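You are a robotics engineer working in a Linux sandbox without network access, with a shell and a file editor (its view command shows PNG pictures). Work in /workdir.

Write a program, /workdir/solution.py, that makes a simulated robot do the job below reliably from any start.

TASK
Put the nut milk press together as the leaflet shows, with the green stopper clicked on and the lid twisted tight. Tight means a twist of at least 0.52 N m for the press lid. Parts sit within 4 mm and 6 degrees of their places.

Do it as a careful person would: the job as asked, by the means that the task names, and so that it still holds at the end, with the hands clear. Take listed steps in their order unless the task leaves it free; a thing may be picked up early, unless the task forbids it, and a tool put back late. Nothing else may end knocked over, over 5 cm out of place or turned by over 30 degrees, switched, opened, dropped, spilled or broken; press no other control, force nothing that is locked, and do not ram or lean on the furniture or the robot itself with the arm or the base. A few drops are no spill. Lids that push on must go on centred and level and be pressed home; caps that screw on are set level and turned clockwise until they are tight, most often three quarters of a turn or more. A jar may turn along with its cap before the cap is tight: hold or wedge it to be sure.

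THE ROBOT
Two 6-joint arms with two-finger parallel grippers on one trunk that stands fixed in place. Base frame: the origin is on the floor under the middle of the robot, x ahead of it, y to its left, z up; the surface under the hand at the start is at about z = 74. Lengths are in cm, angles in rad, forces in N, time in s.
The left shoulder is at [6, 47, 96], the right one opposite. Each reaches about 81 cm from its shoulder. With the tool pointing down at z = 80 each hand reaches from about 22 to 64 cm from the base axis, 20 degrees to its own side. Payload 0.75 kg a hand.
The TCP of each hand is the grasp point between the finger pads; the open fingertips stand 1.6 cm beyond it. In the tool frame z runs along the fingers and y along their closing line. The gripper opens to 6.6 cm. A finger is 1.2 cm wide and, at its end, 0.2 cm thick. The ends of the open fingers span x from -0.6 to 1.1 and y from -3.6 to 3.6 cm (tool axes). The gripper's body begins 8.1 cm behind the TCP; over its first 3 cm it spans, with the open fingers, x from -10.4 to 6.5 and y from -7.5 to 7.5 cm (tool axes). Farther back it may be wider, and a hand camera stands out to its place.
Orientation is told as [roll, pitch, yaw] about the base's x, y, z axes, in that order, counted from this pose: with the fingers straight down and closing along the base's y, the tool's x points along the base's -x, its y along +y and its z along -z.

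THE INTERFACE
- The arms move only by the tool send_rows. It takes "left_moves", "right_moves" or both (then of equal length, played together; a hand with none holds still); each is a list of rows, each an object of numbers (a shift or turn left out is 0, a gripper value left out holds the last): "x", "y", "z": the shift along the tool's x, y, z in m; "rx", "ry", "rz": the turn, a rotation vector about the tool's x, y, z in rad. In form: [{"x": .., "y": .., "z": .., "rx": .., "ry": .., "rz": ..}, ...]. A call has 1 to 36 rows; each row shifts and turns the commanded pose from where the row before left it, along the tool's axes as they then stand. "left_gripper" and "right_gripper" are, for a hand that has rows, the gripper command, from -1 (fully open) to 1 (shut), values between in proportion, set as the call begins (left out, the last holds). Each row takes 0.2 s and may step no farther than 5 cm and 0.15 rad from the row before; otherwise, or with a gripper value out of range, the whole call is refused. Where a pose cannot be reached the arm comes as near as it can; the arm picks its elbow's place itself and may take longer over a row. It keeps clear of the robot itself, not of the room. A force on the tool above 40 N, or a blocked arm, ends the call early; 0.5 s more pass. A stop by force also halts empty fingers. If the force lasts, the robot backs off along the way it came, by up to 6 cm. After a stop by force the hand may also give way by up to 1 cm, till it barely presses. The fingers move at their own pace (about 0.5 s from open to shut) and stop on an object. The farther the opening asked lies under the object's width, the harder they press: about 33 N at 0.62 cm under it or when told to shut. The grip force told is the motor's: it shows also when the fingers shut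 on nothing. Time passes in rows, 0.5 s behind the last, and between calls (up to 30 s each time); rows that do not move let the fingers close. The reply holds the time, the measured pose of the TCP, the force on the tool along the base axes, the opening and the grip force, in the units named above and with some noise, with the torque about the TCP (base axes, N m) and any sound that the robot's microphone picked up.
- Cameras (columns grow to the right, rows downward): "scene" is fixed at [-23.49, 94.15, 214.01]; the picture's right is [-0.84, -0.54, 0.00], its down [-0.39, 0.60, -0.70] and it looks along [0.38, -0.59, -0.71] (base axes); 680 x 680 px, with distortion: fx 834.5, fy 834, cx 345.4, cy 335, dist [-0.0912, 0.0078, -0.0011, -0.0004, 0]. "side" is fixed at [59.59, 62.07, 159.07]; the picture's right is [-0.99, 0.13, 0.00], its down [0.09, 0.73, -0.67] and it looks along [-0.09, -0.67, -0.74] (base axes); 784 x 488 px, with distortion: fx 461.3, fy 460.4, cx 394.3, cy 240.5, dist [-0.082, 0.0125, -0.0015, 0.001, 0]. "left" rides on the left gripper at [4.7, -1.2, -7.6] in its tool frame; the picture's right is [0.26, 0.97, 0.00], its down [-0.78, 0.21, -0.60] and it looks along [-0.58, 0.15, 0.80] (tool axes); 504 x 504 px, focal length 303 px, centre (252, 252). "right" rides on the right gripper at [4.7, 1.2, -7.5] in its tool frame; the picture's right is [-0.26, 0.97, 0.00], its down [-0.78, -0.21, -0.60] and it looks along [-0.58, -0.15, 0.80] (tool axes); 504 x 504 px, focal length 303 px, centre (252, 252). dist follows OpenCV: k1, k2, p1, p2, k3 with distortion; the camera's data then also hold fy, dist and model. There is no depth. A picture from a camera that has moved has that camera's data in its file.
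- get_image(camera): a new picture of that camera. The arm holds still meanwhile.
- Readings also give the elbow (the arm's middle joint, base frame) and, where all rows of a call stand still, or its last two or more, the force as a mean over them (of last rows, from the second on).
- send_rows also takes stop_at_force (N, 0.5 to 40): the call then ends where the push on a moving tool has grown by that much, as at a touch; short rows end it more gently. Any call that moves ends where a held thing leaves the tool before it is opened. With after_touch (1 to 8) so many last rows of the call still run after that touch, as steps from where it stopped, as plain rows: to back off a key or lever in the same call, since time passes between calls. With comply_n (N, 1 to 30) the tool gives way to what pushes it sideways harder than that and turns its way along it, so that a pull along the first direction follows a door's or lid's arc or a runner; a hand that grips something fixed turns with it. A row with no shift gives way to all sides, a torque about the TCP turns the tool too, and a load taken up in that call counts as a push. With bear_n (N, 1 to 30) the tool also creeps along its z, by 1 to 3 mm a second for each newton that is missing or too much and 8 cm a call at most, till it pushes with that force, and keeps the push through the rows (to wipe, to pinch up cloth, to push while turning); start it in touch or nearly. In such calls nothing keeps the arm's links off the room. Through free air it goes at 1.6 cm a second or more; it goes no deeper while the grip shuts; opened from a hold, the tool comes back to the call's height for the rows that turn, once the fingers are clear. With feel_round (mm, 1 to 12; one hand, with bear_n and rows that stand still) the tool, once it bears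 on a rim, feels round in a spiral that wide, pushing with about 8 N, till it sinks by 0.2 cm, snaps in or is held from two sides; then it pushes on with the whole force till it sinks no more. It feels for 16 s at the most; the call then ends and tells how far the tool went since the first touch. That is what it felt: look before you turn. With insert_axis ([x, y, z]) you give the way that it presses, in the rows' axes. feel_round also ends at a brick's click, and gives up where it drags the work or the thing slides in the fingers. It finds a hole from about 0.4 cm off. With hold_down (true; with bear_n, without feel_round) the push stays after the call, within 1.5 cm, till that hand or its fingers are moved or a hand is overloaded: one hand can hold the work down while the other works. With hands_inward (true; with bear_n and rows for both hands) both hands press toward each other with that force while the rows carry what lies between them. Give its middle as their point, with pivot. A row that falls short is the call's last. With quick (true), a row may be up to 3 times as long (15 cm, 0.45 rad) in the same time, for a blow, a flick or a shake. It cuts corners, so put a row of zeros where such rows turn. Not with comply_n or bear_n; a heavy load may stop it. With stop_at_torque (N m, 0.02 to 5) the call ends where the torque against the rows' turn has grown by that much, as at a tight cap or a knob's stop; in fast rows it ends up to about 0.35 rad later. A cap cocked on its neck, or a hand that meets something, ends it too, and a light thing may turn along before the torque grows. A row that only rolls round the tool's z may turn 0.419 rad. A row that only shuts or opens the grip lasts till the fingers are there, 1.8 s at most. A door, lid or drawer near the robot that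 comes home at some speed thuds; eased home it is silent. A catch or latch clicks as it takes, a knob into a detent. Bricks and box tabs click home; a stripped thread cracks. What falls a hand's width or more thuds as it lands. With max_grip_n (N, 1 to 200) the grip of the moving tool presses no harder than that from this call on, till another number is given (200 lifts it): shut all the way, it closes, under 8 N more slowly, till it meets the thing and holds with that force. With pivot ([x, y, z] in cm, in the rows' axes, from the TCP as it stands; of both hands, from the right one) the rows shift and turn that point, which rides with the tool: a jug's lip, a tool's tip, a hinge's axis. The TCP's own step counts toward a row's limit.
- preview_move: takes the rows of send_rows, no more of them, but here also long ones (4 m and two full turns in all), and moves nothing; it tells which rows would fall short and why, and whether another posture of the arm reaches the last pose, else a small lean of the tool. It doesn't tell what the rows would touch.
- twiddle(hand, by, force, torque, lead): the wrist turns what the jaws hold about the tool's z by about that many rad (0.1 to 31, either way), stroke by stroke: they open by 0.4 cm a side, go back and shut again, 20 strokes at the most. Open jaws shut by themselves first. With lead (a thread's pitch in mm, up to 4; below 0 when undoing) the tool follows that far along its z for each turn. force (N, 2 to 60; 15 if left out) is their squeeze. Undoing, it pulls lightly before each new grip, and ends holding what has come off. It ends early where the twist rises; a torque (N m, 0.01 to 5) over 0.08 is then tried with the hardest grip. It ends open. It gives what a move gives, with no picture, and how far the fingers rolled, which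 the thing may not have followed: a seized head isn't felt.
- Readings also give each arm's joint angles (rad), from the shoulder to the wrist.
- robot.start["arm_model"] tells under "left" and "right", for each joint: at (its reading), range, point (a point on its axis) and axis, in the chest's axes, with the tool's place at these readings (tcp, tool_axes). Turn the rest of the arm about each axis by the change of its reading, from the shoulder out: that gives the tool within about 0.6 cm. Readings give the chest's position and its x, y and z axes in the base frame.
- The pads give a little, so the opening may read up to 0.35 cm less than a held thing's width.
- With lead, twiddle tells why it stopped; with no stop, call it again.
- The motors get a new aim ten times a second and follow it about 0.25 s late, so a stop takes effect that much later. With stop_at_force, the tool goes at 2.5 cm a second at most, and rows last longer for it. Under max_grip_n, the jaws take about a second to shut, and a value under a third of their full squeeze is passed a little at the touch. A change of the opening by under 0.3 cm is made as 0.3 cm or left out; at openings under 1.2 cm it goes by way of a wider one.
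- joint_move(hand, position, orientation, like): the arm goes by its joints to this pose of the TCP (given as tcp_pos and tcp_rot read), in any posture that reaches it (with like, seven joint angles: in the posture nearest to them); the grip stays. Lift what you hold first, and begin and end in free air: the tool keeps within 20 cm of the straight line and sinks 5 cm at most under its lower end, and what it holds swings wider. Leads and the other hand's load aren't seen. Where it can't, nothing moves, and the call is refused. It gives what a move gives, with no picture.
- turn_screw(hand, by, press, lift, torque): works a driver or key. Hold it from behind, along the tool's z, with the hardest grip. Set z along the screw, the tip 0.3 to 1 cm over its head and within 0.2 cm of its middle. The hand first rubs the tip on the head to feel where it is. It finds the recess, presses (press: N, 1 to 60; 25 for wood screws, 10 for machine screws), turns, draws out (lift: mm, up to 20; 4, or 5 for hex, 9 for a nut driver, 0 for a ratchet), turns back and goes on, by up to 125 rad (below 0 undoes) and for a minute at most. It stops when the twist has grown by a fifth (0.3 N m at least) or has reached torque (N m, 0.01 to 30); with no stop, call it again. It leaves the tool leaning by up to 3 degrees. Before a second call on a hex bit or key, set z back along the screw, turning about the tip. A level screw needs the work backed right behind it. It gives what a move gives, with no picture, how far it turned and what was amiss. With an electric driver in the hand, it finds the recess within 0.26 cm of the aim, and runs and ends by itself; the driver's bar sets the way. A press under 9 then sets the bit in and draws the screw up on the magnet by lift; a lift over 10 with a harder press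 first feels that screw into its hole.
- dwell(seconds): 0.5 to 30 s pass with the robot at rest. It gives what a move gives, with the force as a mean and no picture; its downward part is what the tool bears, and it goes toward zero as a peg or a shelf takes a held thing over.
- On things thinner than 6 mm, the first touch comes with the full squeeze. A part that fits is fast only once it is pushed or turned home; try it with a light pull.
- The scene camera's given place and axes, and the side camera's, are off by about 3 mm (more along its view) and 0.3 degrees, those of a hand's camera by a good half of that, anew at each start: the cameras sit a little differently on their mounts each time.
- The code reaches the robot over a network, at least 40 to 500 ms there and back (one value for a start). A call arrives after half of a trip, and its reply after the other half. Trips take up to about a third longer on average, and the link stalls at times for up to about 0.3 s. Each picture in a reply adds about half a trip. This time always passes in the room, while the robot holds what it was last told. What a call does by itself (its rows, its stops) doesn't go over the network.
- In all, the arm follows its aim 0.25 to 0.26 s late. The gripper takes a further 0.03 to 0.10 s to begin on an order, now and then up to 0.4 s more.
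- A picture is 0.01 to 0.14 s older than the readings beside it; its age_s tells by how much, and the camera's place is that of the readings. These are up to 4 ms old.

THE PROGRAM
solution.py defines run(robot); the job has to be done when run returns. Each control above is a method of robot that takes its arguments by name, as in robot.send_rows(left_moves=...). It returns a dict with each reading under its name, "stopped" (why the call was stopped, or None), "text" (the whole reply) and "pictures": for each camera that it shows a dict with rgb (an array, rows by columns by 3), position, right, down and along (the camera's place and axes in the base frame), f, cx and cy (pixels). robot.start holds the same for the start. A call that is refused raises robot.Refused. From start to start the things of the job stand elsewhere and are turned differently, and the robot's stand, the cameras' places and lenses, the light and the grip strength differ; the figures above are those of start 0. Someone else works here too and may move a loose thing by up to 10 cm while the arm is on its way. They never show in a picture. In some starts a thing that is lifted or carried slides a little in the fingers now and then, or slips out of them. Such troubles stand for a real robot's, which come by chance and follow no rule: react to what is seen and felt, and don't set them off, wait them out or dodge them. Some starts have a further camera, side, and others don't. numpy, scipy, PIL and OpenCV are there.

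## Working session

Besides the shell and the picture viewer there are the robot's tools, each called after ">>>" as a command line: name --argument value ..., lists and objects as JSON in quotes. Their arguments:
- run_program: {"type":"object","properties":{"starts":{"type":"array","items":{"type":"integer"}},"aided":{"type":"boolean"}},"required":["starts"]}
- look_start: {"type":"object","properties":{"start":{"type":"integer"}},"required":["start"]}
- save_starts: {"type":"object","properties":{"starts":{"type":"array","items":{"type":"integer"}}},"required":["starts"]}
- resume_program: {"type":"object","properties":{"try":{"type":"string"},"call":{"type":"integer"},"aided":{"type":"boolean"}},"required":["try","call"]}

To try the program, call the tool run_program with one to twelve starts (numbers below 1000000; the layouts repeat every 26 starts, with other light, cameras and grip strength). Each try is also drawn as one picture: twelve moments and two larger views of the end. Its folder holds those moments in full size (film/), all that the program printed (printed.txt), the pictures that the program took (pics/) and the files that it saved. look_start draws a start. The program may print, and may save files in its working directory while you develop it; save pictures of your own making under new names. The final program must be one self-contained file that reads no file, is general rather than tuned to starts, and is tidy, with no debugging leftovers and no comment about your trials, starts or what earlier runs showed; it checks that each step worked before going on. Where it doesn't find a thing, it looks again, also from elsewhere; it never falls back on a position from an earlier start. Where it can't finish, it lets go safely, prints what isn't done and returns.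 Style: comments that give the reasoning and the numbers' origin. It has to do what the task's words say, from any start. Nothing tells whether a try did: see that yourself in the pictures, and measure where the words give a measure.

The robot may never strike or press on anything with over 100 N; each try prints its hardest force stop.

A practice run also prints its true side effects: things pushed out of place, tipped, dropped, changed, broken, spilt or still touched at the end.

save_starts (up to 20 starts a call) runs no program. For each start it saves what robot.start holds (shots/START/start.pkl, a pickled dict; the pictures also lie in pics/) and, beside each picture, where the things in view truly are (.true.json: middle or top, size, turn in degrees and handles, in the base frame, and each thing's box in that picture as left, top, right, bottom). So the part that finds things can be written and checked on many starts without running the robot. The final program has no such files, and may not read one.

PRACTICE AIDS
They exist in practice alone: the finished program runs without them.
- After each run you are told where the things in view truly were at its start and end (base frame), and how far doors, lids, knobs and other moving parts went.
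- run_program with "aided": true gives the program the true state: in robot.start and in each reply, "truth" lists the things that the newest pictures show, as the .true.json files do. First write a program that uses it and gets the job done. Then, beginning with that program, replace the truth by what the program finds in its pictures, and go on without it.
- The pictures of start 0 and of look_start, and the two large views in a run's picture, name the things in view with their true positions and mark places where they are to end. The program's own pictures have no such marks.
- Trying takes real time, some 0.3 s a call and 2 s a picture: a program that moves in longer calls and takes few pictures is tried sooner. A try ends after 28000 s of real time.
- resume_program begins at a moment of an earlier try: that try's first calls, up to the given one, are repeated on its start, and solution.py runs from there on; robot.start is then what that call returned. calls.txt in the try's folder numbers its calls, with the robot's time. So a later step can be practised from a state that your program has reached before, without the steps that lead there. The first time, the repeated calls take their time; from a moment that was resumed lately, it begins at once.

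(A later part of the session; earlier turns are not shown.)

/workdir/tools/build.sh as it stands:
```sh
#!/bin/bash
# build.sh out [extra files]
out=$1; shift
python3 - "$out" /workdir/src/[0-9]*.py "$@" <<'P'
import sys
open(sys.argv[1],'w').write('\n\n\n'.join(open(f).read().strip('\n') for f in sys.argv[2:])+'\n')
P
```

```bash
cd /workdir && tools/build.sh /tmp/clean.py && sed -n 1,520p /tmp/clean.py
```

```text
"""Put the nut milk press together, in the order of its leaflet.

The fits have a millimetre or two of play, while the arms' readings are off by
degrees and centimetres. So nothing is placed by the readings alone:

* Every thing is a simple solid whose edges are predicted in each picture. Where
  they really lie corrects one belief about all things, cameras and arm errors.
* A carried part is measured against its seat by both hands' cameras, lined up,
  and lowered by stages. It only counts as fitted once it is seen to sit.
* The stopper is pushed till its click is heard. The lid is turned till the
  twist that is read lies safely over the one asked for.
* After a mishap (a part was moved, has slid or has fallen) the hands are freed,
  the part is looked for anew, and its step is done again.
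"""

import collections
import copy
import functools
import itertools
import math
import operator

import cv2
import numpy as np
from numpy.linalg import norm
from scipy.ndimage import gaussian_filter1d
from scipy.spatial import ConvexHull
from scipy.spatial.transform import Rotation

DEG = math.pi / 180
FIRST = operator.itemgetter(0)     # options are tuples that begin with their cost or merit


# ---------------------------------------------------------------------------
# Poses (4 x 4 matrices, cm) and the arms' kinematics
# ---------------------------------------------------------------------------

UP = np.array([0.0, 0.0, 1.0])
FINGERS_DOWN = np.diag([-1.0, 1.0, -1.0])
HANDS = ("left", "right")
OTHER = {"left": "right", "right": "left"}


def rot(vector):
    return cv2.Rodrigues(np.asarray(vector, float))[0]


def rotvec(matrix):
    return Rotation.from_matrix(matrix[:3, :3]).as_rotvec()


def rot_y(angle):
    c, s = math.cos(angle), math.sin(angle)
    return np.array([[c, 0, s], [0, 1, 0], [-s, 0, c]])


def rot_z(angle):
    c, s = math.cos(angle), math.sin(angle)
    return np.array([[c, -s, 0], [s, c, 0], [0, 0, 1]])


def pose(position=(0, 0, 0), rotation=None):
    result = np.eye(4)
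    result[:3, 3] = position
    if rotation is not None:
        result[:3, :3] = rotation
    return result


def inverse(frame):
    return pose(-frame[:3, :3].T @ frame[:3, 3], frame[:3, :3].T)


def apply(frame, points):
    return np.asarray(points, float) @ frame[:3, :3].T + frame[:3, 3]


def shifted(frame, shift):
    return pose(frame[:3, 3] + shift, frame[:3, :3])


def nudged(frame, change):
    """The frame shifted by change[:3] and turned about its own origin by change[3:]."""
    return pose(frame[:3, 3] + change[:3], rot(change[3:]) @ frame[:3, :3])


def difference(frame, origin):
    """The change that nudges origin into frame."""
    return np.r_[frame[:3, 3] - origin[:3, 3], rotvec(frame[:3, :3] @ origin[:3, :3].T)]


def yaw_of(frame):
    return math.atan2(frame[1, 0] - frame[0, 1], frame[0, 0] + frame[1, 1])


def tilt_of(frame):
    return math.acos(min(1.0, max(-1.0, frame[2, 2])))


def wrap(angle):
    return (angle + math.pi) % (2 * math.pi) - math.pi


def unit(vectors):
    return vectors / np.maximum(norm(vectors, axis=-1, keepdims=True), 1e-9)


def leaning(heading, lean):
    """Tool axes with the fingers tipped from straight down toward a compass heading.

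    The closing line stays level, so the pads still lie flat on upright walls.
    """
    return rot_z(heading) @ rot_y(-lean) @ FINGERS_DOWN


class Arm:
    """Kinematics of one arm: waist, shoulder, elbow and a roll-pitch-roll wrist.

    Lengths come from the robot's own arm model. Joint vectors hold the six
    moving joints, with the left arm's mirrored signs undone.
    """

    JOINTS = [0, 1, 3, 4, 5, 6]

    def __init__(self, model, chest):
        points = np.array(model["point"], float)
        mirror = model["axis"][0][2]
        self.signs = np.array([mirror, 1, 1, mirror, 1, mirror])
        self.limits = np.array(model["range"])[self.JOINTS]
        self.shoulder = points[1] + chest
        self.upper, self.fore = norm(points[3] - points[1]), norm(points[5] - points[3])
        self.tool = norm(model["tcp"] - points[5])
        self.crank = math.acos((points[3, 2] - points[1, 2]) / self.upper)
        outward = rot_z(mirror * model["at"][0])[:, 0] @ (points[3] - points[1])
        self.crank = math.copysign(self.crank, outward) - model["at"][1]

    def chain(self, q):
        """A point on each joint's axis, the axes, and the tool's pose."""
        waist = rot_z(q[0])
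        forearm = waist @ rot_y(q[1] + q[2])
        elbow = self.shoulder + self.upper * (waist @ rot_y(q[1] + self.crank))[:, 2]
        wrist = elbow + self.fore * forearm[:, 2]
        rolled = forearm @ rot_z(q[3])
        tool = rolled @ rot_y(q[4]) @ rot_z(q[5])
        points = np.array([self.shoulder, self.shoulder, elbow, wrist, wrist, wrist])
        axes = np.array([UP, waist[:, 1], waist[:, 1], forearm[:, 2], rolled[:, 1], tool[:, 2]])
        return points, axes, pose(wrist + self.tool * tool[:, 2], tool)

    def forward(self, q):
        return self.chain(q)[2]

    def jacobian(self, q):
        points, axes, tool = self.chain(q)
        return np.vstack([np.cross(axes, tool[:3, 3] - points).T, axes.T])

    def loads(self, q):
        """The lever of the hand's weight on each joint, as a share of a typical one."""
        along, pitch = q[1] + q[2], q[4]
        hand = math.sin(along) * math.cos(pitch) + math.cos(along) * math.sin(pitch) * math.cos(q[3])
        elbow = self.fore * math.sin(along) + 0.5 * self.tool * hand
        shoulder = self.upper * math.sin(q[1] + self.crank) + elbow
        wrist = math.sin(along) * math.cos(pitch) * math.cos(q[3]) + math.cos(along) * math.sin(pitch)
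        return np.array([0, shoulder / 55, elbow / 33, 0, wrist / 0.6, 0])

    def links(self, q):
        """Poses of the upper arm and the forearm, with z along each."""
        points = self.chain(q)[0]
        return [pose(points[1], rot_z(q[0]) @ rot_y(q[1] + self.crank)),
                pose(points[2], rot_z(q[0]) @ rot_y(q[1] + q[2]))]

    def wrist(self, tool):
        """The wrist's place, counted from the shoulder."""
        return tool[:3, 3] - self.tool * tool[:3, 2] - self.shoulder

    def bearing(self, point):
        return math.atan2(point[1] - self.shoulder[1], point[0] - self.shoulder[0])

    def joints(self, tool):
        """The elbow-up, wrist-down posture for a tool pose (all but stretched if too far)."""
        x, y, z = self.wrist(tool)
        cosine = (x * x + y * y + z * z - self.upper ** 2 - self.fore ** 2) / (2 * self.upper * self.fore)
        bend, waist = math.acos(min(0.97, cosine)), math.atan2(y, x)
        lean = math.atan2(math.hypot(x, y), z) - math.atan2(
            self.fore * math.sin(bend), self.upper + self.fore * math.cos(bend))
        m = (rot_z(waist) @ rot_y(lean + bend)).T @ tool[:3, :3]
        return np.array([waist, lean - self.crank, bend + self.crank, math.atan2(m[1, 2], m[0, 2]),
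                         math.acos(min(1.0, m[2, 2])), math.atan2(m[2, 1], -m[2, 0])])


def read_pose(reply, hand):
    turn = Rotation.from_euler("xyz", reply[hand + "_tcp_rot"]).as_matrix()
    return pose(reply[hand + "_tcp_pos"], turn @ FINGERS_DOWN)


# ---------------------------------------------------------------------------
# Shapes: what a ray hits, and where edges are to be expected
# ---------------------------------------------------------------------------


def along_line(start, end, spacing):
    """Points and tangents on a straight edge, kept off its corners."""
    start, end = np.asarray(start, float), np.asarray(end, float)
    count = int(norm(end - start) / spacing + 0.3)
    share = (np.arange(count)[:, None] + 0.5) / max(count, 1)
    return start + share * (end - start), np.tile(unit(end - start), (count, 1))


class Lathe:
    """A profile of (radius, height) corners swept round an upright axis.

    The profile runs outward along the underside, up the outside and inward over
    the top, so the solid is always on its left. With gap, the shape is cut away
    where |y| is smaller than that.
    """

    def __init__(self, material, profile, centre=(0.0, 0.0), gap=0.0, sharp=True):
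        self.material, self.gap, self.sharp = material, gap, sharp
        self.profile = np.array(profile, float)
        self.centre = np.array([*centre, 0.0])
        self.start = self.profile[:-1]
        self.step = np.diff(self.profile, axis=0)
        self.normal = unit(self.step[:, ::-1] * [1, -1])

    def hits(self, origin, rays):
        """Distance, upward part of the normal and cosine of incidence, per ray and face."""
        origin = origin - self.centre
        (r0, z0), (dr, dz), (nr, nz) = self.start.T, self.step.T, self.normal.T
        x, y, z = rays.T[:, :, None]
        flat, mixed, offset = x * x + y * y, origin[0] * x + origin[1] * y, origin[:2] @ origin[:2]
        g0, g1 = nr * r0 - nz * (origin[2] - z0), -nz * z
        a, b, c = nr * nr * flat - g1 * g1, nr * nr * mixed - g0 * g1, nr * nr * offset - g0 * g0
        with np.errstate(all="ignore"):
            t = np.where(nr == 0, -g0 / g1, (-b - np.sign(nr) * np.sqrt(b * b - a * c)) / a)
            radius = np.sqrt(offset + 2 * mixed * t + flat * t * t)
            share = np.where(nr == 0, (radius - r0) / dr, (origin[2] + t * z - z0) / dz)
            facing = -(nr * (mixed + flat * t) / radius + nz * z)
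            good = (t > 0) & (share >= 0) & (share <= 1) & (facing > 0)
            if self.gap:
                good &= abs(origin[1] + t * y) > self.gap
        return np.where(good, t, np.inf), np.broadcast_to(nz, t.shape), np.where(good, facing, 0)

    def edges(self, eye, spacing):
        """The circles at the profile's corners and the outlines of its walls."""
        eye = eye - self.centre
        for radius, height in np.unique(self.profile, axis=0):
            if radius > 0:
                angle = np.linspace(0, 2 * math.pi, max(8, int(6.28 * radius / spacing)), False)
                c, s = np.cos(angle), np.sin(angle)
                keep = abs(radius * s) >= 1.1 * self.gap
                yield (np.c_[radius * c, radius * s, 0 * c + height][keep] + self.centre,
                       np.c_[-s, c, 0 * c][keep])
        for (r0, z0), (dr, dz), (nr, nz) in zip(self.start, self.step, self.normal):
            cosine = (nr * r0 + nz * (z0 - eye[2])) / (nr * norm(eye[:2]) + 1e-12)
            for side in (-1, 1) if abs(cosine) < 1 else ():
                turn = rot_z(math.atan2(eye[1], eye[0]) + side * math.acos(cosine))
                yield along_line(turn @ [r0, 0, z0] + self.centre,
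                                 turn @ [r0 + dr, 0, z0 + dz] + self.centre, spacing)

    def bounds(self):
        radius, top = self.profile.max(axis=0)
        return self.centre + [[-radius, -radius, self.profile[:, 1].min()], [radius, radius, top]]

    def distance(self, points):
        """Distance from the upright cylinder that encloses the shape (negative inside)."""
        radius, top = self.profile.max(axis=0)
        aside = norm((points - self.centre)[..., :2], axis=-1) - radius
        above = np.maximum(points[..., 2] - top, self.profile[:, 1].min() - points[..., 2])
        return np.where((aside > 0) & (above > 0), np.hypot(aside, above), np.maximum(aside, above))


class Slab(Lathe):
    """A low profile swept round a rectangle: a tray or plate with rounded corners."""

    def __init__(self, material, profile, core):
        super().__init__(material, profile)
        self.core = np.array(core, float)

    def hits(self, origin, rays):
        # The walls are so low that a ray meets a face where it changes sides
        # between the heights of the face's two ends.
        t = (self.profile[:, 1] - origin[2]) / np.minimum(rays[:, 2:], -1e-6)
        beyond = [np.maximum(abs(origin[k] + t * rays[:, k:k + 1]) - self.core[k], 0) for k in (0, 1)]
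        outside = np.hypot(*beyond) >= self.profile[:, 0]
        good = (outside[:, :-1] != outside[:, 1:]) & (t[:, 1:] > 0)
        t = np.where(good, (t[:, :-1] + t[:, 1:]) / 2, np.inf)
        upward = np.broadcast_to(self.normal[:, 1], t.shape)
        return t, upward, np.where(upward > 0.9, -rays[:, 2:], 0.5)

    def edges(self, eye, spacing):
        for radius, height in self.profile[self.profile[:, 0] > 0]:
            for quarter in range(4):
                turn = rot_z(quarter * math.pi / 2)
                a, b = self.core[::-1] if quarter % 2 else self.core
                yield along_line(turn @ [a + radius, -b, height], turn @ [a + radius, b, height], spacing)
                angle = np.linspace(0, math.pi / 2, int(1.57 * radius / spacing) + 2)
                c, s = np.cos(angle), np.sin(angle)
                yield (np.c_[a + radius * c, b + radius * s, 0 * c + height] @ turn.T,
                       np.c_[-s, c, 0 * c] @ turn.T)

    def bounds(self):
        return super().bounds() + np.outer([-1, 1], [*self.core, 0])

    def distance(self, points):
        """Distance from the rim or from the floor within it."""
        radius, top = self.profile.max(axis=0)
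        aside = norm(np.maximum(abs(points[..., :2]) - self.core, 0), axis=-1) - radius
        rim = np.maximum(abs(aside + 0.3) - 0.3, points[..., 2] - top)
        return np.minimum(rim, np.maximum(aside, points[..., 2] - self.profile[-1, 1]))


class Hull:
    """A convex solid round some corners; ridges are the pairs of them that show as edges."""

    def __init__(self, material, corners, ridges=()):
        self.material, self.sharp, self.ridges = material, bool(ridges), ridges
        self.corners = np.array(corners, float)
        self.planes = np.unique(ConvexHull(self.corners).equations.round(7), axis=0)

    def hits(self, origin, rays):
        slope = rays @ self.planes[:, :3].T + 1e-12
        t = -(self.planes @ [*origin, 1]) / slope
        entry, leave = np.where(slope < 0, t, -np.inf), np.where(slope > 0, t, np.inf).min(axis=1)
        face, entry = entry.argmax(axis=1), entry.max(axis=1)
        t = np.where((entry < leave) & (entry > 0), entry, np.inf)
        return t[:, None], self.planes[face, 2:3], -slope[np.arange(len(rays)), face, None]

    def edges(self, eye, spacing):
        for first, second in self.ridges:
            yield along_line(self.corners[first], self.corners[second], spacing)

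    def bounds(self):
        return np.array([self.corners.min(axis=0), self.corners.max(axis=0)])

    def distance(self, points):
        return (points @ self.planes[:, :3].T + self.planes[:, 3]).max(axis=-1)


def box(material, low, high, sharp=True):
    ridges = [(i, i + bit) for i in range(8) for bit in (1, 2, 4) if sharp and not i & bit]
    return Hull(material, list(itertools.product(*zip(low, high))), ridges)


# ---------------------------------------------------------------------------
# The things of the job and the gripper. Sizes are in cm, triangulated from
# close hand-camera views; each origin is the middle of the thing's underside.
# ---------------------------------------------------------------------------


def ring(material, inner, outer, bottom, top, **options):
    return Lathe(material, [(inner, bottom), (outer, bottom), (outer, top), (inner, top),
                            (inner, bottom)], **options)


def glint(inner, outer, height):
    """The end face of a clear wall, which shows denser than the wall itself."""
    return Lathe("clear", [(outer, height), (inner, height)], sharp=False)


def cup(outside, inside):
    return [Lathe(outside, [(0, 0), (2.5, 0), (2.89, 7.6), (2.67, 7.6)]),
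            Lathe(inside, [(2.67, 7.6), (2.3, 0.3), (0, 0.3)], sharp=False)]


TRAY = [Slab("blue", [(2.0, 0), (1.9, 1.05), (1.62, 1.05), (1.35, 0.4), (0, 0.4)], (11.1, 13.1))]

# The base's x axis points from the pulp side to the milk side, its y axis to the back.
SHAPES = {
    "base": [Slab("plate", [(3.1, 0), (3.1, 1.3), (0, 1.3)], (11.1, 3.5)),
             Lathe("red", [(6.4, 1.3), (6.2, 10.03), (0, 10.03)]),
             ring("black", 5.65, 6.2, 10.03, 10.73, gap=1.9),
             Lathe("steel", [(0.6, 10.03), (0.6, 13.2), (0, 13.2)], sharp=False),
             Lathe("steel", [(3.24, 1.78), (2.85, 1.78)], centre=(10.4, 0)),
             Lathe("steel", [(3.24, 1.78), (2.85, 1.78)], centre=(-10.4, 0))],
    "left tray": TRAY,
    "right tray": TRAY,
    "pulp cup": cup("grey", "soot"),
    "milk cup": cup("white", "shaded"),
    "bowl": [ring("clear", 5.24, 5.49, 0.48, 7.0), ring("clear", 0.88, 5.49, 0, 0.48),
             glint(5.24, 5.49, 7.0), glint(5.24, 5.49, 0.48),
             box("white", (5.3, -1.0, 0.1), (10.2, 1.0, 1.7)),
             box("black", (-10.15, -1.34, 0.1), (-5.3, 1.34, 2.3)),
             Lathe("black", [(0.46, 1.7), (0.46, 2.57), (0, 2.57)], centre=(8.9, 0))],
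    "stopper": [Lathe("green", [(0, 0), (0.9, 0), (0.9, 2.0), (0.7, 2.2), (0, 2.2)])],
    "cage": [ring("black", 4.66, 5.05, 0, 0.8), ring("black", 4.68, 5.05, 5.0, 6.0),
             box("black", (4.7, -0.45, 0.8), (5.0, 0.45, 5.0)),
             box("black", (-5.0, -0.45, 0.8), (-4.7, 0.45, 5.0)),
             box("white", (-0.49, 4.68, 0.8), (0.49, 5.0, 5.0)),
             box("white", (-0.49, -5.0, 0.8), (0.49, -4.68, 5.0))],
    "strainer": [ring("orange", 4.12, 5.05, 6.05, 6.4),
                 Lathe("mesh", [(0, 0), (3.15, 0), (4.35, 6.05)]),
                 Lathe("sieve", [(4.12, 6.05), (3.82, 4.6)], sharp=False),
                 Lathe("soot", [(3.82, 4.6), (2.95, 0.3), (0, 0.3)], sharp=False)],
    "auger": [Lathe("brown", [(0, 0), (2.2, 0), (3.1, 4.25), (3.1, 4.98)], sharp=False),
              Lathe("brown", [(3.1, 4.98), (0.8, 5.62)]),
              Lathe("steel", [(0.8, 5.62), (0.8, 6.2)], sharp=False),     # mirrors the brown
              Lathe("steel", [(0.8, 6.2), (0.8, 7.28), (0.65, 7.5), (0, 7.5)])],
    "lid": [ring("clear", 5.61, 5.95, 0, 1.01), ring("clear", 2.55, 5.95, 1.01, 1.41),
            Lathe("clear", [(2.55, 1.41), (2.95, 1.41), (2.95, 6.8), (2.73, 6.8), (2.55, 1.41)]),
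            glint(2.73, 2.95, 6.8)],
    "pusher": [Lathe("black", [(0, 0), (2.19, 0), (2.42, 0.3), (2.42, 3.8), (3.07, 3.8),
                               (3.07, 4.29), (1.15, 4.66)]),
               Lathe("black", [(1.15, 4.66), (1.15, 6.37), (1.0, 6.6), (0, 6.6)])],
}
FIXTURES = ("base", "left tray", "right tray")
NOT_ROUND = ("bowl", "cage")
TRAY_FLOOR, PLATE_TOP = 0.4, 1.3
# How far each part tilts when it lies on its side, in degrees; this follows from its outline.
TOPPLED = {"pulp cup": 87, "milk cup": 87, "bowl": 90, "stopper": 90, "cage": 90,
           "strainer": 73, "auger": 78, "lid": 119, "pusher": 79}


@functools.lru_cache(maxsize=64)
def fingers(opening):
    """Both fingers in the tool's axes: a blade that tapers to the tip, and its root."""
    blade = ([(x, y, 1.65) for y in (0, 0.21) for x in (-0.13, 0.87)]
             + [(x, y, -3.2) for y in (0.48, 2.31) for x in (-1.87, 1.85)])
    root = [(x, y, z) for y in (0.55, 2.4)
            for z, *ends in ((-3.3, -1.8, 1.8), (-4.7, -2.6, 2.8), (-5.3, -2.8, 3.1), (-8.1, -2, 2))
            for x in ends]
    return [Hull("black", [(x, side * (y + opening / 2), z) for x, y, z in corners], ridges)
            for corners, ridges in ((blade, [(0, 1), (0, 4), (3, 7)]), (root, ()))
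            for side in (1, -1)]


# Rail, motor, hand camera and the block opposite it, in the tool's axes.
GRIPPER_BODY = [box("black", low, high, sharp=False) for low, high in (
    ((-2.5, -7.5, -10.6), (2.5, 7.5, -8.1)), ((-3.0, -3.2, -21.0), (3.4, 3.2, -8.1)),
    ((3.9, -2.6, -9.6), (6.5, 2.6, -7.0)), ((-10.4, -3.0, -15.0), (-3.0, 3.0, -9.5)))]
ARM_LINK = box("black", (-6.0, -5.0, -3.0), (3.5, 5.0, 33.0), sharp=False)


# ---------------------------------------------------------------------------
# Pictures: predicted edges and where they really lie
# ---------------------------------------------------------------------------

TABLE_Z = 74.0

# Colours of well-lit upward faces, as the hand cameras show them.
COLOURS = {
    "table": (138, 146, 134), "blue": (102, 126, 150), "plate": (58, 55, 54),
    "red": (160, 50, 42), "black": (44, 43, 44), "steel": (155, 152, 146),
    "white": (254, 252, 246), "grey": (64, 66, 68), "green": (42, 138, 74),
    "orange": (190, 130, 48), "mesh": (118, 130, 145), "sieve": (72, 66, 64),
    "brown": (86, 60, 50), "clear": (134, 128, 119), "shaded": (180, 175, 168),
    "soot": (24, 22, 22),
}
CLEAR_OPACITY = 0.25     # share of the background that one face of clear plastic hides
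PROFILE = np.arange(-5.75, 6, 0.5)     # pixels across an edge at which it is predicted
LENS_BLUR = 1.0          # pixels


def tones(rgb):
    """Log brightness and two log colour ratios: steps in them ignore exposure and cast.

    The offset keeps the grain of dark pixels down. Colour counts double, since
    shadows change it less than they change brightness.
    """
    mix = np.array([[0.33, 0.34, 0.33], [1.0, 0.0, -1.0], [-0.6, 1.2, -0.6]], np.float32)
    return np.log(np.asarray(rgb, np.float32) + 25) @ mix.T


@functools.lru_cache(maxsize=256)
def enclosing_ball(shape):
    low, high = shape.bounds()
    return (low + high) / 2, norm(high - low) / 2


def trace(bodies, eye, rays):
    """Along each ray: the first opaque face's colour and distance, and the haze before it."""
    with np.errstate(all="ignore"):
        depth = np.where(rays[:, 2] < 0, (TABLE_Z - 1 - eye[2]) / rays[:, 2], np.inf)
    colour = np.tile(np.array(COLOURS["table"], float), (len(rays), 1))
    veils = []
    for shapes, frame in bodies:
        origin, local = (eye - frame[:3, 3]) @ frame[:3, :3], rays @ frame[:3, :3]
        for shape in shapes:
            middle, radius = enclosing_ball(shape)
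            middle = middle - origin
            reach = middle @ middle - radius ** 2
            near = np.flatnonzero(local @ middle > (math.sqrt(reach) if reach > 0 else -np.inf))
            if not len(near):
                continue
            t, upward, facing = shape.hits(origin, local[near])
            light = 0.58 + np.where(upward > 0, 0.34, 0.1) * upward + 0.1 * facing
            if shape.material == "clear":
                veils.append((near, t, 0.4 + 0.6 * light))
                continue
            first = np.arange(len(near)), t.argmin(axis=1)
            front = t[first] < depth[near]
            depth[near[front]] = t[first][front]
            colour[near[front]] = np.outer(light[first][front], COLOURS[shape.material])
    haze = np.zeros_like(colour)
    for near, t, light in veils:
        front = t < depth[near, None]
        count = front.sum(axis=1)
        through = ((1 - CLEAR_OPACITY) ** count)[:, None]
        own = np.outer((light * front).sum(axis=1) / np.maximum(count, 1), COLOURS["clear"])
        colour[near], haze[near] = through * colour[near], through * haze[near] + (1 - through) * own
    return colour, depth, haze


class View:
    """One picture with its lens. Points are given in the camera's axes."""

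    def __init__(self, name, picture):
        self.name = name
        self.rgb = np.asarray(picture["rgb"])
        self.size = np.array(self.rgb.shape[1::-1])
        self.focal = np.array([picture["f"], picture.get("fy", picture["f"])], float)
        self.middle = np.array([picture["cx"], picture["cy"]], float) - 0.5
        self.dist = np.array(picture.get("dist", np.zeros(5)), float)
        u, _, v = np.linalg.svd(np.c_[picture["right"], picture["down"], picture["along"]])
        self.told = pose(picture["position"], u @ v)
        self.tones = tones(cv2.GaussianBlur(self.rgb.astype(np.float32), (0, 0), 0.6))
        self.free = np.full(self.rgb.shape[:2], np.inf, np.float32)     # depth up to the robot
        self.slopes = {}

    def pixels(self, points):
        ahead = np.maximum(points[..., 2], 0.05)
        x, y = np.clip(points[..., 0] / ahead, -50, 50), np.clip(points[..., 1] / ahead, -50, 50)
```

```bash
cd /workdir && sed -n 520,1130p /tmp/clean.py | head -c 29500
```

```text
        x, y = np.clip(points[..., 0] / ahead, -50, 50), np.clip(points[..., 1] / ahead, -50, 50)
        if self.dist.any():
            k1, k2, p1, p2, k3 = self.dist
            rr = np.minimum(x * x + y * y, 2.0)
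            scale = 1 + rr * (k1 + rr * (k2 + rr * k3))
            x, y = (x * scale + 2 * p1 * x * y + p2 * (rr + 2 * x * x),
                    y * scale + p1 * (rr + 2 * y * y) + 2 * p2 * x * y)
        return np.stack([x, y], axis=-1) * self.focal + self.middle

    def rays(self, pixels):
        flat = ((pixels - self.middle) / self.focal).reshape(-1, 1, 2)
        if self.dist.any() and len(flat):
            flat = cv2.undistortPoints(flat, np.eye(3), self.dist)
        return unit(np.c_[flat[:, 0], np.ones(len(flat))])

    def mask(self, camera, robot):
        """Note where the robot's own bodies are in the way, with a margin of a few pixels."""
        rows, columns = np.mgrid[1:self.size[1]:3, 1:self.size[0]:3]
        rays = self.rays(np.stack([columns, rows], axis=-1))
        distance = trace(robot, camera[:3, 3], rays @ camera[:3, :3].T)[1]
        depth = (distance * rays[:, 2]).reshape(rows.shape).astype(np.float32)
        self.free = cv2.resize(cv2.erode(depth, np.ones((3, 3))), tuple(map(int, self.size)),
                               interpolation=cv2.INTER_NEAREST)

    def shows(self, points, margin=0.0):
        """Which points fall inside the picture and no more than margin behind the robot."""
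        pixels = self.pixels(points)
        inside = (points[..., 2] > 1) & np.all((pixels > 4) & (pixels < self.size - 5), axis=-1)
        column, row = np.moveaxis(np.clip(np.rint(pixels), 0, self.size - 1).astype(int), -1, 0)
        return inside & (points[..., 2] < self.free[row, column] + margin)

    def sample(self, image, pixels):
        return cv2.remap(image, pixels.astype(np.float32), None, cv2.INTER_LINEAR,
                         borderMode=cv2.BORDER_REPLICATE)

    def gradients(self, blur):
        """Tone gradients along columns and rows, scaled so that any distinct edge counts 1."""
        blur = round(2 * blur) / 2
        if blur not in self.slopes:
            down, right = np.gradient(cv2.GaussianBlur(self.tones, (0, 0), blur), axis=(0, 1))
            size = np.sqrt((down ** 2 + right ** 2).sum(axis=2))
            nearby = cv2.dilate(size, np.ones((2 * round(blur) + 1,) * 2))
            scale = np.hypot(nearby, 0.035 / blur)[..., None]
            self.slopes[blur] = right / scale, down / scale
        return self.slopes[blur]


class Outline:
    """The visible edge points of one body in one view, each with its expected look."""

    def __init__(self, view, camera, body, bodies, spacing_px=5.0, margin=0.0, placed=True):
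        shapes, frame = body
        self.view, self.to_camera = view, inverse(camera) @ frame
        eye = apply(inverse(frame), camera[:3, 3])
        spacing = spacing_px * max(norm(eye), 12.0) / view.focal[0]
        found = [edge for shape in shapes if shape.sharp for edge in shape.edges(eye, spacing)]
        points, tangents = (np.vstack(part) for part in zip(*found))
        keep = view.shows(apply(self.to_camera, points), margin)
        bodies = bodies if keep.any() else []
        offsets = apply(frame, points[keep]) - camera[:3, 3]
        keep[keep] = trace(bodies, camera[:3, 3], unit(offsets))[1] > norm(offsets, axis=1) - 0.5
        points, tangents = points[keep], tangents[keep]
        pixels = view.pixels(apply(self.to_camera, points))
        along = unit(view.pixels(apply(self.to_camera, points + 0.01 * tangents)) - pixels)
        normals = along[:, ::-1] * [1, -1]
        across = pixels[:, None] + PROFILE[:, None] * normals[:, None]
        colour, _, haze = trace(bodies, camera[:3, 3], view.rays(across) @ camera[:3, :3].T)
        colour, haze = (each.reshape(len(points), len(PROFILE), 3) for each in (colour, haze))
        if placed and haze.any():
            # Clear plastic darkens a lit ground but brightens a shaded one, so the picture is asked.
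            ground = (view.sample(view.rgb, across) - haze).sum(axis=(1, 2)) / colour.sum(axis=(1, 2))
            colour = colour * np.where(haze.any(axis=(1, 2)), np.clip(ground, 0.2, 2), 1)[:, None, None]
        colour = colour + haze
        steps = np.diff(tones(colour), axis=1)
        # A point speaks for its body only where its own step is the main one nearby.
        own = norm(steps[:, len(PROFILE) // 2 - 1], axis=1)
        keep = (own > 0.02) & (own > 0.6 * norm(steps, axis=2).max(axis=1, initial=0))
        blurred = tones(gaussian_filter1d(colour[keep], 2 * LENS_BLUR, axis=1, mode="nearest"))
        self.points, self.tangents = points[keep], tangents[keep]
        self.pixels, self.normals = pixels[keep], normals[keep]
        self.looks = np.diff(blurred, axis=1)[:, 3:-3]
        # Faint creases depend on where the light comes from, so they count for less.
        self.weights = np.clip(own[keep] / 0.5, 0.3, 1.0)

    def __len__(self):
        return len(self.points)

    def likeness(self, reach):
        """Shifts across the edges, and how well the picture matches there (-1 to 1)."""
        width = self.looks.shape[1]
        shifts = np.arange(-reach, reach + 0.25, 0.5)
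        across = np.arange(len(shifts) + width) * 0.5 - reach - width / 4
        spots = self.pixels[:, None] + across[:, None] * self.normals[:, None]
        along = self.normals[:, None, ::-1] * [1, -1]
        seen = np.diff(sum(self.view.sample(self.view.tones, spots + k * along)
                           for k in (-1.5, 0, 1.5)) / 3, axis=1)
        windows = np.lib.stride_tricks.sliding_window_view(seen, width, axis=1)
        taper = np.hanning(width + 4)[2:-2]
        product = np.einsum("nsck,nkc,k->ns", windows, self.looks, taper, optimize=True)
        energy = np.einsum("nsck,k->ns", windows ** 2, taper)
        expected = np.einsum("nkc,k->n", self.looks ** 2, taper)[:, None]
        # An edge much fainter than predicted, or lost in the grain, matches poorly.
        return shifts, product / np.sqrt(expected * (energy + 0.04 * expected + 2e-5))

    def matches(self, reach):
        """For each point the best shift within reach, favouring near ones, and its quality."""
        shifts, score = self.likeness(reach + 0.5)
        before, middle, after = score[:, :-2], score[:, 1:-1], score[:, 2:]
        peaks = np.where((middle >= before) & (middle >= after), middle, 0)
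        best = np.arange(len(score)), (peaks * (1 - 0.3 * (shifts[1:-1] / reach) ** 2)).argmax(axis=1)
        bend = np.minimum(before[best] - 2 * middle[best] + after[best], -1e-6)
        fraction = np.clip((before[best] - after[best]) / (2 * bend), -1, 1)
        return shifts[1:-1][best[1]] + 0.5 * fraction, peaks[best]

    def support(self):
        """The weight of the points that have their edge right where it is predicted."""
        shift, quality = self.matches(2.5)
        return self.weights @ ((quality > 0.6) & (abs(shift) < 1.3))

    def sensitivity(self):
        """How far each point moves across its edge as the body is nudged in the camera's axes."""
        here = apply(self.to_camera, self.points)
        moved = self.view.pixels(here[:, None] + 1e-3 * np.eye(3)) - self.pixels[:, None]
        pull = np.einsum("nkc,nc->nk", moved, self.normals) / 1e-3
        return np.c_[pull, np.cross(here - self.to_camera[:3, 3], pull)]

    def rough_scores(self, placings, blur, most=60):
        """For many poses of the body in the camera's axes: matched and visible weight."""
        some = np.unique(np.linspace(0, len(self) - 1, most).astype(int))
        turns = placings[:, :3, :3].transpose(0, 2, 1)
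        points = self.points[some] @ turns + placings[:, None, :3, 3]
        pixels = self.view.pixels(points)
        along = unit(self.view.pixels(points + 0.01 * self.tangents[some] @ turns) - pixels)
        steps = np.einsum("nkc,k->nc", self.looks[some], np.hanning(self.looks.shape[1]) ** 2)
        right, down = (np.einsum("knc,nc->kn", self.view.sample(slope, pixels), unit(steps))
                       for slope in self.view.gradients(blur))
        match = np.maximum(right * along[..., 1] - down * along[..., 0], 0) ** 3
        weight = self.view.shows(points) * self.weights[some] * len(self) / len(some)
        return (match * weight).sum(axis=1), weight.sum(axis=1)


# ---------------------------------------------------------------------------
# What the robot believes: one Kalman filter over cameras, arms and things
# ---------------------------------------------------------------------------


def sigmas(sideways, upward, tilt, yaw):
    """Standard deviations of a nudge, from cm and degrees."""
    return np.array([sideways, sideways, upward, tilt * DEG, tilt * DEG, yaw * DEG])


# The first three follow the errors stated for this robot. The arm's error is
# an offset on each joint plus a sag that grows with the joint's lever; PLAY is
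# what that leaves unexplained, and is forgotten as the arm moves on.
FIXED_CAMERA = sigmas(0.4, 0.4, 0.3, 0.3)
MOUNT = sigmas(0.2, 0.2, 0.17, 0.17)
JOINT_ERRORS = np.array([0.6, 0.8, 1.2, 2.0, 2.5, 2.0, 0.5, 0.5, 0.7]) * DEG
PLAY = sigmas(0.08, 0.1, 0.25, 0.25)
SEEN = 0.4          # share of an outline that has to match; chance gives about 0.1, a true fit 0.7
GLIMPSED = 0.28     # the share that will do for a thing whose place is all but known


class World:
    """Poses of everything, as a mean and covariance of nudges from reference poses."""

    def __init__(self, start):
        self.arms = {hand: Arm(start["arm_model"][hand], np.round(start["chest position"], 1))
                     for hand in HANDS}
        self.mounts = {hand: inverse(read_pose(start, hand)) @ View(hand, start["pictures"][hand]).told
                       for hand in HANDS}
        self.fixed_cameras = [name for name in start["pictures"] if name not in HANDS]
        self.slots, self.mean, self.cov = {}, np.zeros(0), np.zeros((0, 0))
        self.anchors = {}     # thing -> (hand that holds it or None, reference pose)
        self.joints, self.openings = {}, {}
        for name in self.fixed_cameras:
            self.reset(name, FIXED_CAMERA)
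        for hand in HANDS:
            self.reset(hand + " mount", MOUNT)
            self.reset(hand + " joints", JOINT_ERRORS)
            self.reset(hand + " play", PLAY)
        self.note(start)

    def fork(self):
        """A copy on which a guess can be tried."""
        other = copy.copy(self)
        other.slots, other.anchors = dict(self.slots), dict(self.anchors)
        other.mean, other.cov = self.mean.copy(), self.cov.copy()
        return other

    def adopt(self, other):
        self.slots, self.anchors, self.mean, self.cov = other.slots, other.anchors, other.mean, other.cov

    def reset(self, name, spread):
        if name not in self.slots:
            self.slots[name] = np.arange(len(spread)) + len(self.mean)
            self.mean, self.cov = np.pad(self.mean, (0, len(spread))), np.pad(self.cov, (0, len(spread)))
        self.fade(name, 0.0, spread)

    def fade(self, name, kept, spread):
        slot = self.slots[name]
        self.mean[slot] *= kept
        self.cov[slot, :] *= kept
        self.cov[:, slot] *= kept
        self.loosen(name, math.sqrt(1 - kept ** 2) * spread)

    def loosen(self, name, spread, rise=0.0):
        slot, root = self.slots[name], np.diag(spread)
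        if name in self.anchors and self.anchors[name][0]:     # a held thing swings about the pads
            root[:3, 3:] = np.cross(apply(inverse(self.anchors[name][1]), PAD), root[3:, 3:]).T
        self.cov[np.ix_(slot, slot)] += root @ root.T
        self.mean[slot[2]] += rise

    def note(self, reply):
        """Take in the readings of a reply."""
        for hand in HANDS:
            self.note_pose(hand, read_pose(reply, hand))
            self.openings[hand] = max(reply[hand + "_gripper_width"], 0.0)

    def note_pose(self, hand, reading):
        joints = self.arms[hand].joints(reading)
        travel = norm(wrap(joints - self.joints.get(hand, joints)))
        self.fade(hand + " play", math.exp(-max(travel - 0.003, 0) / 0.4), PLAY)
        self.joints[hand] = joints

    # -- poses --------------------------------------------------------------

    def tool(self, hand, mean=None, joints=None):
        """Where the tool truly is at these joint readings."""
        mean = self.mean if mean is None else mean
        joints = self.joints[hand] if joints is None else joints
        errors = mean[self.slots[hand + " joints"]]
        true = joints + errors[:6]
        true[[1, 2, 4]] += errors[6:] * self.arms[hand].loads(joints)[[1, 2, 4]]
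        return nudged(self.arms[hand].forward(true), mean[self.slots[hand + " play"]])

    def joints_for(self, hand, tool):
        """The joint readings at which the tool truly has this pose."""
        arm, aim = self.arms[hand], tool
        for _ in range(3):
            aim = nudged(aim, difference(tool, self.tool(hand, joints=arm.joints(aim))))
        return arm.joints(aim)

    def camera(self, view, mean=None):
        mean = self.mean if mean is None else mean
        if view.name in HANDS:
            mount = nudged(self.mounts[view.name], mean[self.slots[view.name + " mount"]])
            return self.tool(view.name, mean) @ mount
        return nudged(view.told, mean[self.slots[view.name]])

    def frame(self, name, mean=None):
        """The pose of a thing or, for a hand's name, of its fingers."""
        mean = self.mean if mean is None else mean
        if name in HANDS:
            return self.tool(name, mean)
        holder, anchor = self.anchors[name]
        local = anchor @ nudged(np.eye(4), mean[self.slots[name]])
        return self.tool(holder, mean) @ local if holder else local

    def derivative(self, function, names, mean):
        """How a pose that depends on these cameras, hands and things changes with the state."""
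        names = set(names) | {self.anchors[name][0] for name in names if name in self.anchors}
        columns = [slot for key, slot in self.slots.items()
                   if key in names or (key not in SHAPES and key.split()[0] in names)]
        here, result = function(mean), np.zeros((6, len(mean)))
        for column in np.concatenate(columns):
            probe = mean.copy()
            probe[column] += 1e-5
            there = function(probe)
            turn = there[:3, :3] @ here[:3, :3].T
            result[:, column] = np.r_[(there - here)[:3, 3], turn[2, 1], turn[0, 2], turn[1, 0]] / 1e-5
        return result

    def held_by(self, hand):
        return next((name for name, (holder, _) in self.anchors.items() if holder == hand), None)

    def put(self, name, frame, spread):
        self.anchors[name] = None, frame
        self.reset(name, spread)

    def hand_over(self, name, holder):
        """From now on the thing rides with this hand (None: it stands); its pose stays."""
        def relative(mean):
            frame = self.frame(name, mean)
            return inverse(self.tool(holder, mean)) @ frame if holder else frame

        anchor, slot = relative(self.mean), self.slots[name]
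        change = np.eye(len(self.mean))
        change[slot] = self.derivative(lambda mean: inverse(anchor) @ relative(mean), [name, holder], self.mean)
        self.cov = change @ self.cov @ change.T
        self.mean[slot] = 0
        self.anchors[name] = holder, anchor

    # -- pictures -----------------------------------------------------------

    def bodies(self, mean=None):
        result = {name: (SHAPES[name], self.frame(name, mean)) for name in self.anchors}
        result.update({hand: (fingers(self.openings[hand]), self.tool(hand, mean)) for hand in HANDS})
        return result

    def mask(self, view):
        robot = []
        for hand, arm in self.arms.items():
            housing = [] if hand == view.name else GRIPPER_BODY
            robot.append((fingers(self.openings[hand]) + housing, self.tool(hand)))
            robot += [([ARM_LINK], frame) for frame in arm.links(self.joints[hand])]
        view.mask(self.camera(view), robot)

    def outlines(self, views, names, mean, spacing_px=5.0):
        """(name, outline) for each of the things that a view shows enough of."""
        bodies = self.bodies(mean)
        for view in views:
            camera = self.camera(view, mean)
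            for name in names:
                if name not in HANDS or name == view.name:
                    coarse = 2.0 if name in HANDS or name.endswith("tray") else 1.0
                    fine = 0.6 if name == "stopper" else 1.0
                    outline = Outline(view, camera, bodies[name], list(bodies.values()),
                                      spacing_px * coarse * fine, margin=20.0 * (name in HANDS))
                    if len(outline) >= 5:
                        yield name, outline

    def coupling(self, view, name, mean):
        return self.derivative(lambda probe: inverse(self.camera(view, probe)) @ self.frame(name, probe),
                               [view.name, name], mean)

    def scan(self, views, names):
        """A first guess of the state where it is too uncertain to follow the nearest edges.

        Draws states from the belief and narrows in on those that the pictures favour.
        """
        random = np.random.default_rng(0)
        found = [(outline, self.coupling(outline.view, name, self.mean))
                 for name, outline in self.outlines(views, names, self.mean, 8.0)]
        if not found:
            return self.mean
        values, vectors = np.linalg.eigh(self.cov)
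        root = vectors * np.sqrt(np.maximum(values, 0))
        best = np.zeros((1, len(self.mean)))
        for count, width, blur in ((4000, 1.2, 4.0), (1500, 0.35, 3.0), (1000, 0.2, 2.0), (1000, 0.1, 1.5)):
            draws = np.vstack([best, best[random.integers(len(best), size=count)]
                               + width * random.standard_normal((count, len(values))) @ root.T])
            score = 0.0
            for outline, coupling in found:
                changes = draws @ coupling.T
                placings = np.tile(outline.to_camera, (len(draws), 1, 1))
                placings[:, :3, 3] += changes[:, :3]
                placings[:, :3, :3] = Rotation.from_rotvec(changes[:, 3:]).as_matrix() @ placings[0, :3, :3]
                score = score + outline.rough_scores(placings, blur)[0]
            best = draws[np.argsort(-score)[:15]]
        return self.mean + best[0]

    def fit(self, views, names, guess=None, reaches=(7.0, 4.0, 2.5)):
        """Pull the belief onto the edges of these things (an iterated Kalman update)."""
        mean, cov = (self.mean if guess is None else guess).copy(), self.cov
        couplings = {}
        for limit in reaches:
            terms = []
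            for name, outline in self.outlines(views, [*names, *HANDS], mean):
                key = outline.view.name, name
                if key not in couplings:
                    couplings[key] = self.coupling(outline.view, name, mean)
                slopes = outline.sensitivity()
                spread = slopes @ couplings[key] @ self.cov @ couplings[key].T
                reach = min(limit, round(2.5 + 2.5 * math.sqrt((spread * slopes).sum(axis=1).max())))
                # Flaws of the shape and of the lighting move a whole outline at once.
                # The smaller the outline, the more depth and turn they feign.
                distance, size = norm(outline.to_camera[:3, 3]), np.ptp(outline.points, axis=0).max() + 0.1
                flaw = 0.012 + 0.2 * distance / outline.view.focal[0]
                turn = 0.1 + flaw / size / DEG
                terms.append((couplings[key], slopes, reach, *outline.matches(reach), outline.weights,
                              np.diag(sigmas(flaw, flaw * (1 + distance / size), 1.5 * turn, turn) ** 2)))
            step = np.zeros(len(mean))
            for _ in range(6):
                information, pull = np.zeros_like(self.cov), np.zeros(len(mean))
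                for coupling, slopes, reach, shift, quality, weights, flaw in terms:
                    miss = (shift - slopes @ (coupling @ step)) / (0.45 * reach)
                    weighted = slopes.T * (4 * weights * np.maximum(quality - 0.5, 0) / (1 + miss ** 2) ** 2)
                    damped = coupling.T @ np.linalg.inv(np.eye(6) + weighted @ slopes @ flaw)
                    information += damped @ (weighted @ slopes) @ coupling
                    pull += damped @ (weighted @ shift)
                cov = np.linalg.solve(np.eye(len(mean)) + self.cov @ information, self.cov)
                step = self.mean - mean + cov @ (pull - information @ (self.mean - mean))
            mean = mean + step
        self.mean, self.cov = mean, (cov + cov.T) / 2

    def supports(self, views, names):
        """For each thing in view, the share of its outline that the pictures bear out.

        A few unmatched points are added, so that a mere scrap of an outline proves little.
        """
        matched, total = {}, {}
        for name, outline in self.outlines(views, names, self.mean):
            matched[name] = matched.get(name, 0) + outline.support()
            total[name] = total.get(name, 0) + outline.weights.sum()
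        return {name: matched[name] / (total[name] + (12 if name in FIXTURES else 2)) for name in total}


# ---------------------------------------------------------------------------
# Finding things whose place is not known
# ---------------------------------------------------------------------------

TABLE_AREA = np.array([[22.0, -75.0], [80.0, 75.0]])     # as far as the hands reach
MAP_CELL = 0.5


def grid(low, high, step):
    return np.stack(np.meshgrid(*(np.arange(a, b + 1e-6, step) for a, b in zip(low, high)),
                                indexing="ij"), axis=-1)


def floor_height(world, spots):
    """Height of what a thing stands on at these spots: the table, a tray or the base's plate."""
    spots = np.asarray(spots, float)
    height = np.full(spots.shape[:-1], TABLE_Z)
    for name, floor in zip(FIXTURES, (PLATE_TOP, TRAY_FLOOR, TRAY_FLOOR)):
        frame, size = world.frame(name), SHAPES[name][0].bounds()[1, :2]
        inside = np.all(abs((spots - frame[:2, 3]) @ frame[:2, :2]) < size, axis=-1)
        height = np.where(inside, frame[2, 3] + floor, height)
    return height


def standing(spots, heights, yaws):
    """Upright poses for every combination of spot and yaw."""
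    frames = np.tile(np.eye(4), (len(spots), len(yaws), 1, 1))
    frames[..., :3, :3] = [rot_z(yaw) for yaw in yaws]
    frames[..., :3, 3] = np.c_[spots, np.broadcast_to(heights, len(spots))][:, None]
    return frames.reshape(-1, 4, 4)


def tones_from_above(world, view, height):
    """The picture's tones laid onto a level plane, less their median; 0 where unseen."""
    spots = grid(*TABLE_AREA, MAP_CELL)
    points = apply(inverse(world.camera(view)), np.dstack([spots, np.full(spots.shape[:2], height)]))
    seen, laid = view.shows(points), view.sample(view.tones, view.pixels(points))
    return spots, (laid - (np.median(laid[seen], axis=0) if seen.any() else 0)) * seen[..., None]


def rough_scores(world, views, name, frames, blur_cm, shapes=None):
    """How well the thing's edges match at each of many poses that lie close together."""
    body = shapes or SHAPES[name], frames[len(frames) // 2]
    bodies = [other for key, other in world.bodies().items() if key != name] + [body]
    matched, total = np.zeros(len(frames)), np.zeros(len(frames))
    for view in views:
        camera = world.camera(view)
        outline = Outline(view, camera, body, bodies, 3.0 if name == "stopper" else 6.0, placed=False)
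        if len(outline) >= 5:
            blur = np.clip(blur_cm * view.focal[0] / norm(outline.to_camera[:3, 3]), 1.0, 5.0)
            scores = outline.rough_scores(inverse(camera) @ frames, blur, 48)
            matched, total = matched + scores[0], total + scores[1]
    return matched / (total + 8)


def try_guess(world, views, name, frame, spread, widely=False):
    """Fit a thing from a guessed pose: the support that it gets, and the belief after it."""
    trial = world.fork()
    trial.put(name, frame, spread)
    trial.fit(views, [name], trial.scan(views, [name]) if widely else None)
    return trial.supports(views, [name]).get(name, 0.0), trial


def base_guesses(world, view):
    """The motor is the only large red thing; only its plate gives the turn, so several are tried."""
    spots, laid = tones_from_above(world, view, TABLE_Z + 7)
    redness = cv2.blur(laid[..., 1] / 2 - laid[..., 2] / 1.2, (17, 17))
    spot = spots[np.unravel_index(redness.argmax(), redness.shape)]
    # The plate looks the same from behind; its lettered front faces the robot.
    for yaws in np.split(np.arange(-158, -21, 4) * DEG, 7):
        frames = standing(grid(spot - 4, spot + 4, 0.5).reshape(-1, 2), TABLE_Z, yaws)
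        yield frames[rough_scores(world, [view], "base", frames, 0.4).argmax()]


def tray_guesses(world, view, name):
    """The blue rectangle on that side of the base; as it is nearly square, turned either way."""
    spots, laid = tones_from_above(world, view, TABLE_Z + TRAY_FLOOR)
    blueness = np.clip(-laid[..., 1], 0, 0.25)
    side = (spots[..., 1] > world.frame("base")[1, 3]) == name.startswith("left")
    for yaws in np.split(np.arange(-134, 46, 2) * DEG, 2):
        best = -np.inf, None
        for yaw in yaws:
            beyond = (abs(grid((-22, -22), (22, 22), MAP_CELL) @ rot_z(yaw)[:2, :2])
                      - TRAY[0].bounds()[1, :2]).max(axis=-1)
            stencil = np.select([beyond < 0, beyond < 2], [1.0, -1.0], 0.0)
            score = cv2.filter2D(blueness, -1, stencil, borderType=cv2.BORDER_CONSTANT) * side
            if score.max() > best[0]:
                best = score.max(), (spots[np.unravel_index(score.argmax(), score.shape)], yaw)
        spot, yaw = best[1]
        frames = standing(grid(spot - 3, spot + 3, 0.3).reshape(-1, 2), TABLE_Z, yaw + np.arange(-8, 9) * DEG)
        yield frames[rough_scores(world, [view], name, frames, 0.3).argmax()]


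def align_view(world, view, names):
    """Work out where a camera truly is from these known things; gives those that it shows."""
    trial = world.fork()
    trial.fit([view], names, trial.scan([view], names))
    good = [name for name, share in trial.supports([view], names).items() if share > GLIMPSED]
    if good:
        world.fit([view], good, trial.mean, reaches=(4.0, 2.5))
    return good


def find_fixture(world, views, name):
    """Look for the base or a tray in each view, and try the best finds on the other views too."""
    finds = [(*try_guess(world, [view], name, guess, sigmas(3.0, 0.03, 0.05, 5.0)), view) for view in views
             for guess in (base_guesses(world, view) if name == "base" else tray_guesses(world, view, name))]
    checked = []
    for _, trial, source in sorted(finds, key=FIRST)[-3:]:
        for view in views:
            if view is not source:
                align_view(trial, view, [name])
        checked.append((trial.supports(views, [name]).get(name, 0.0), trial))
    share, trial = max(checked, key=FIRST)
    # Parts that are not yet known hide about a third of a tray's edge.
    if share > (SEEN if name == "base" else GLIMPSED):
        world.adopt(trial)
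    return name in world.anchors


def radius_of(name):
    return max(shape.profile[:, 0].max() for shape in SHAPES[name] if isinstance(shape, Lathe))


def round_shapes(name):
    return [shape for shape in SHAPES[name] if isinstance(shape, Lathe) and not shape.centre.any()]


def resting(name, tilt):
    """A part's pose when it rests at this tilt toward x, with its middle over the origin."""
    radius, height = np.vstack([shape.profile for shape in round_shapes(name)]).T
    return pose([-math.sin(tilt) * height.max() / 2, 0, max(radius * math.sin(tilt) - height * math.cos(tilt))],
                rot_y(tilt))


def candidates(world, views, name, low, high, tilt, count=3):
    """The likeliest poses of a part that rests at this tilt within a rectangle of the table."""
    step, places, scores = (0.3 if name == "stopper" else 0.5), [], []
    attitude, shapes = resting(name, tilt), round_shapes(name)
    # The outline changes with the place, so it is worked out anew every 12 cm or so.
    cells = np.ceil((high - low) / 12)
    for *corner, yaw in itertools.product(*map(range, cells.astype(int)), np.arange(0, 360 if tilt else 1, 15)):
        start = low + (high - low) * corner / cells
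        spots = grid(start, start + (high - low) / cells, step).reshape(-1, 2)
        spots = spots[np.argsort(norm(spots - spots.mean(axis=0), axis=1))]
        spots = np.roll(spots, len(spots) // 2, axis=0)
        places.append(standing(spots, floor_height(world, spots), [yaw * DEG]))
        scores.append(rough_scores(world, views, name, places[-1] @ attitude, 0.6 * step, shapes))
    places, scores = np.vstack(places), np.concatenate(scores)
    for other in world.anchors.keys() - {name, *FIXTURES[1:]}:
        if world.anchors[other][0] is None:
            apart = norm(places[:, :2, 3] - world.frame(other)[:2, 3], axis=1)
            scores[apart < radius_of(name) + radius_of(other) - 2.0 - tilt] = 0
    for _ in range(count):
        place = places[scores.argmax()]
        scores[norm(places[:, :2, 3] - place[:2, 3], axis=1) < 1.5] = 0
        # A round part shows no turn; it keeps
```

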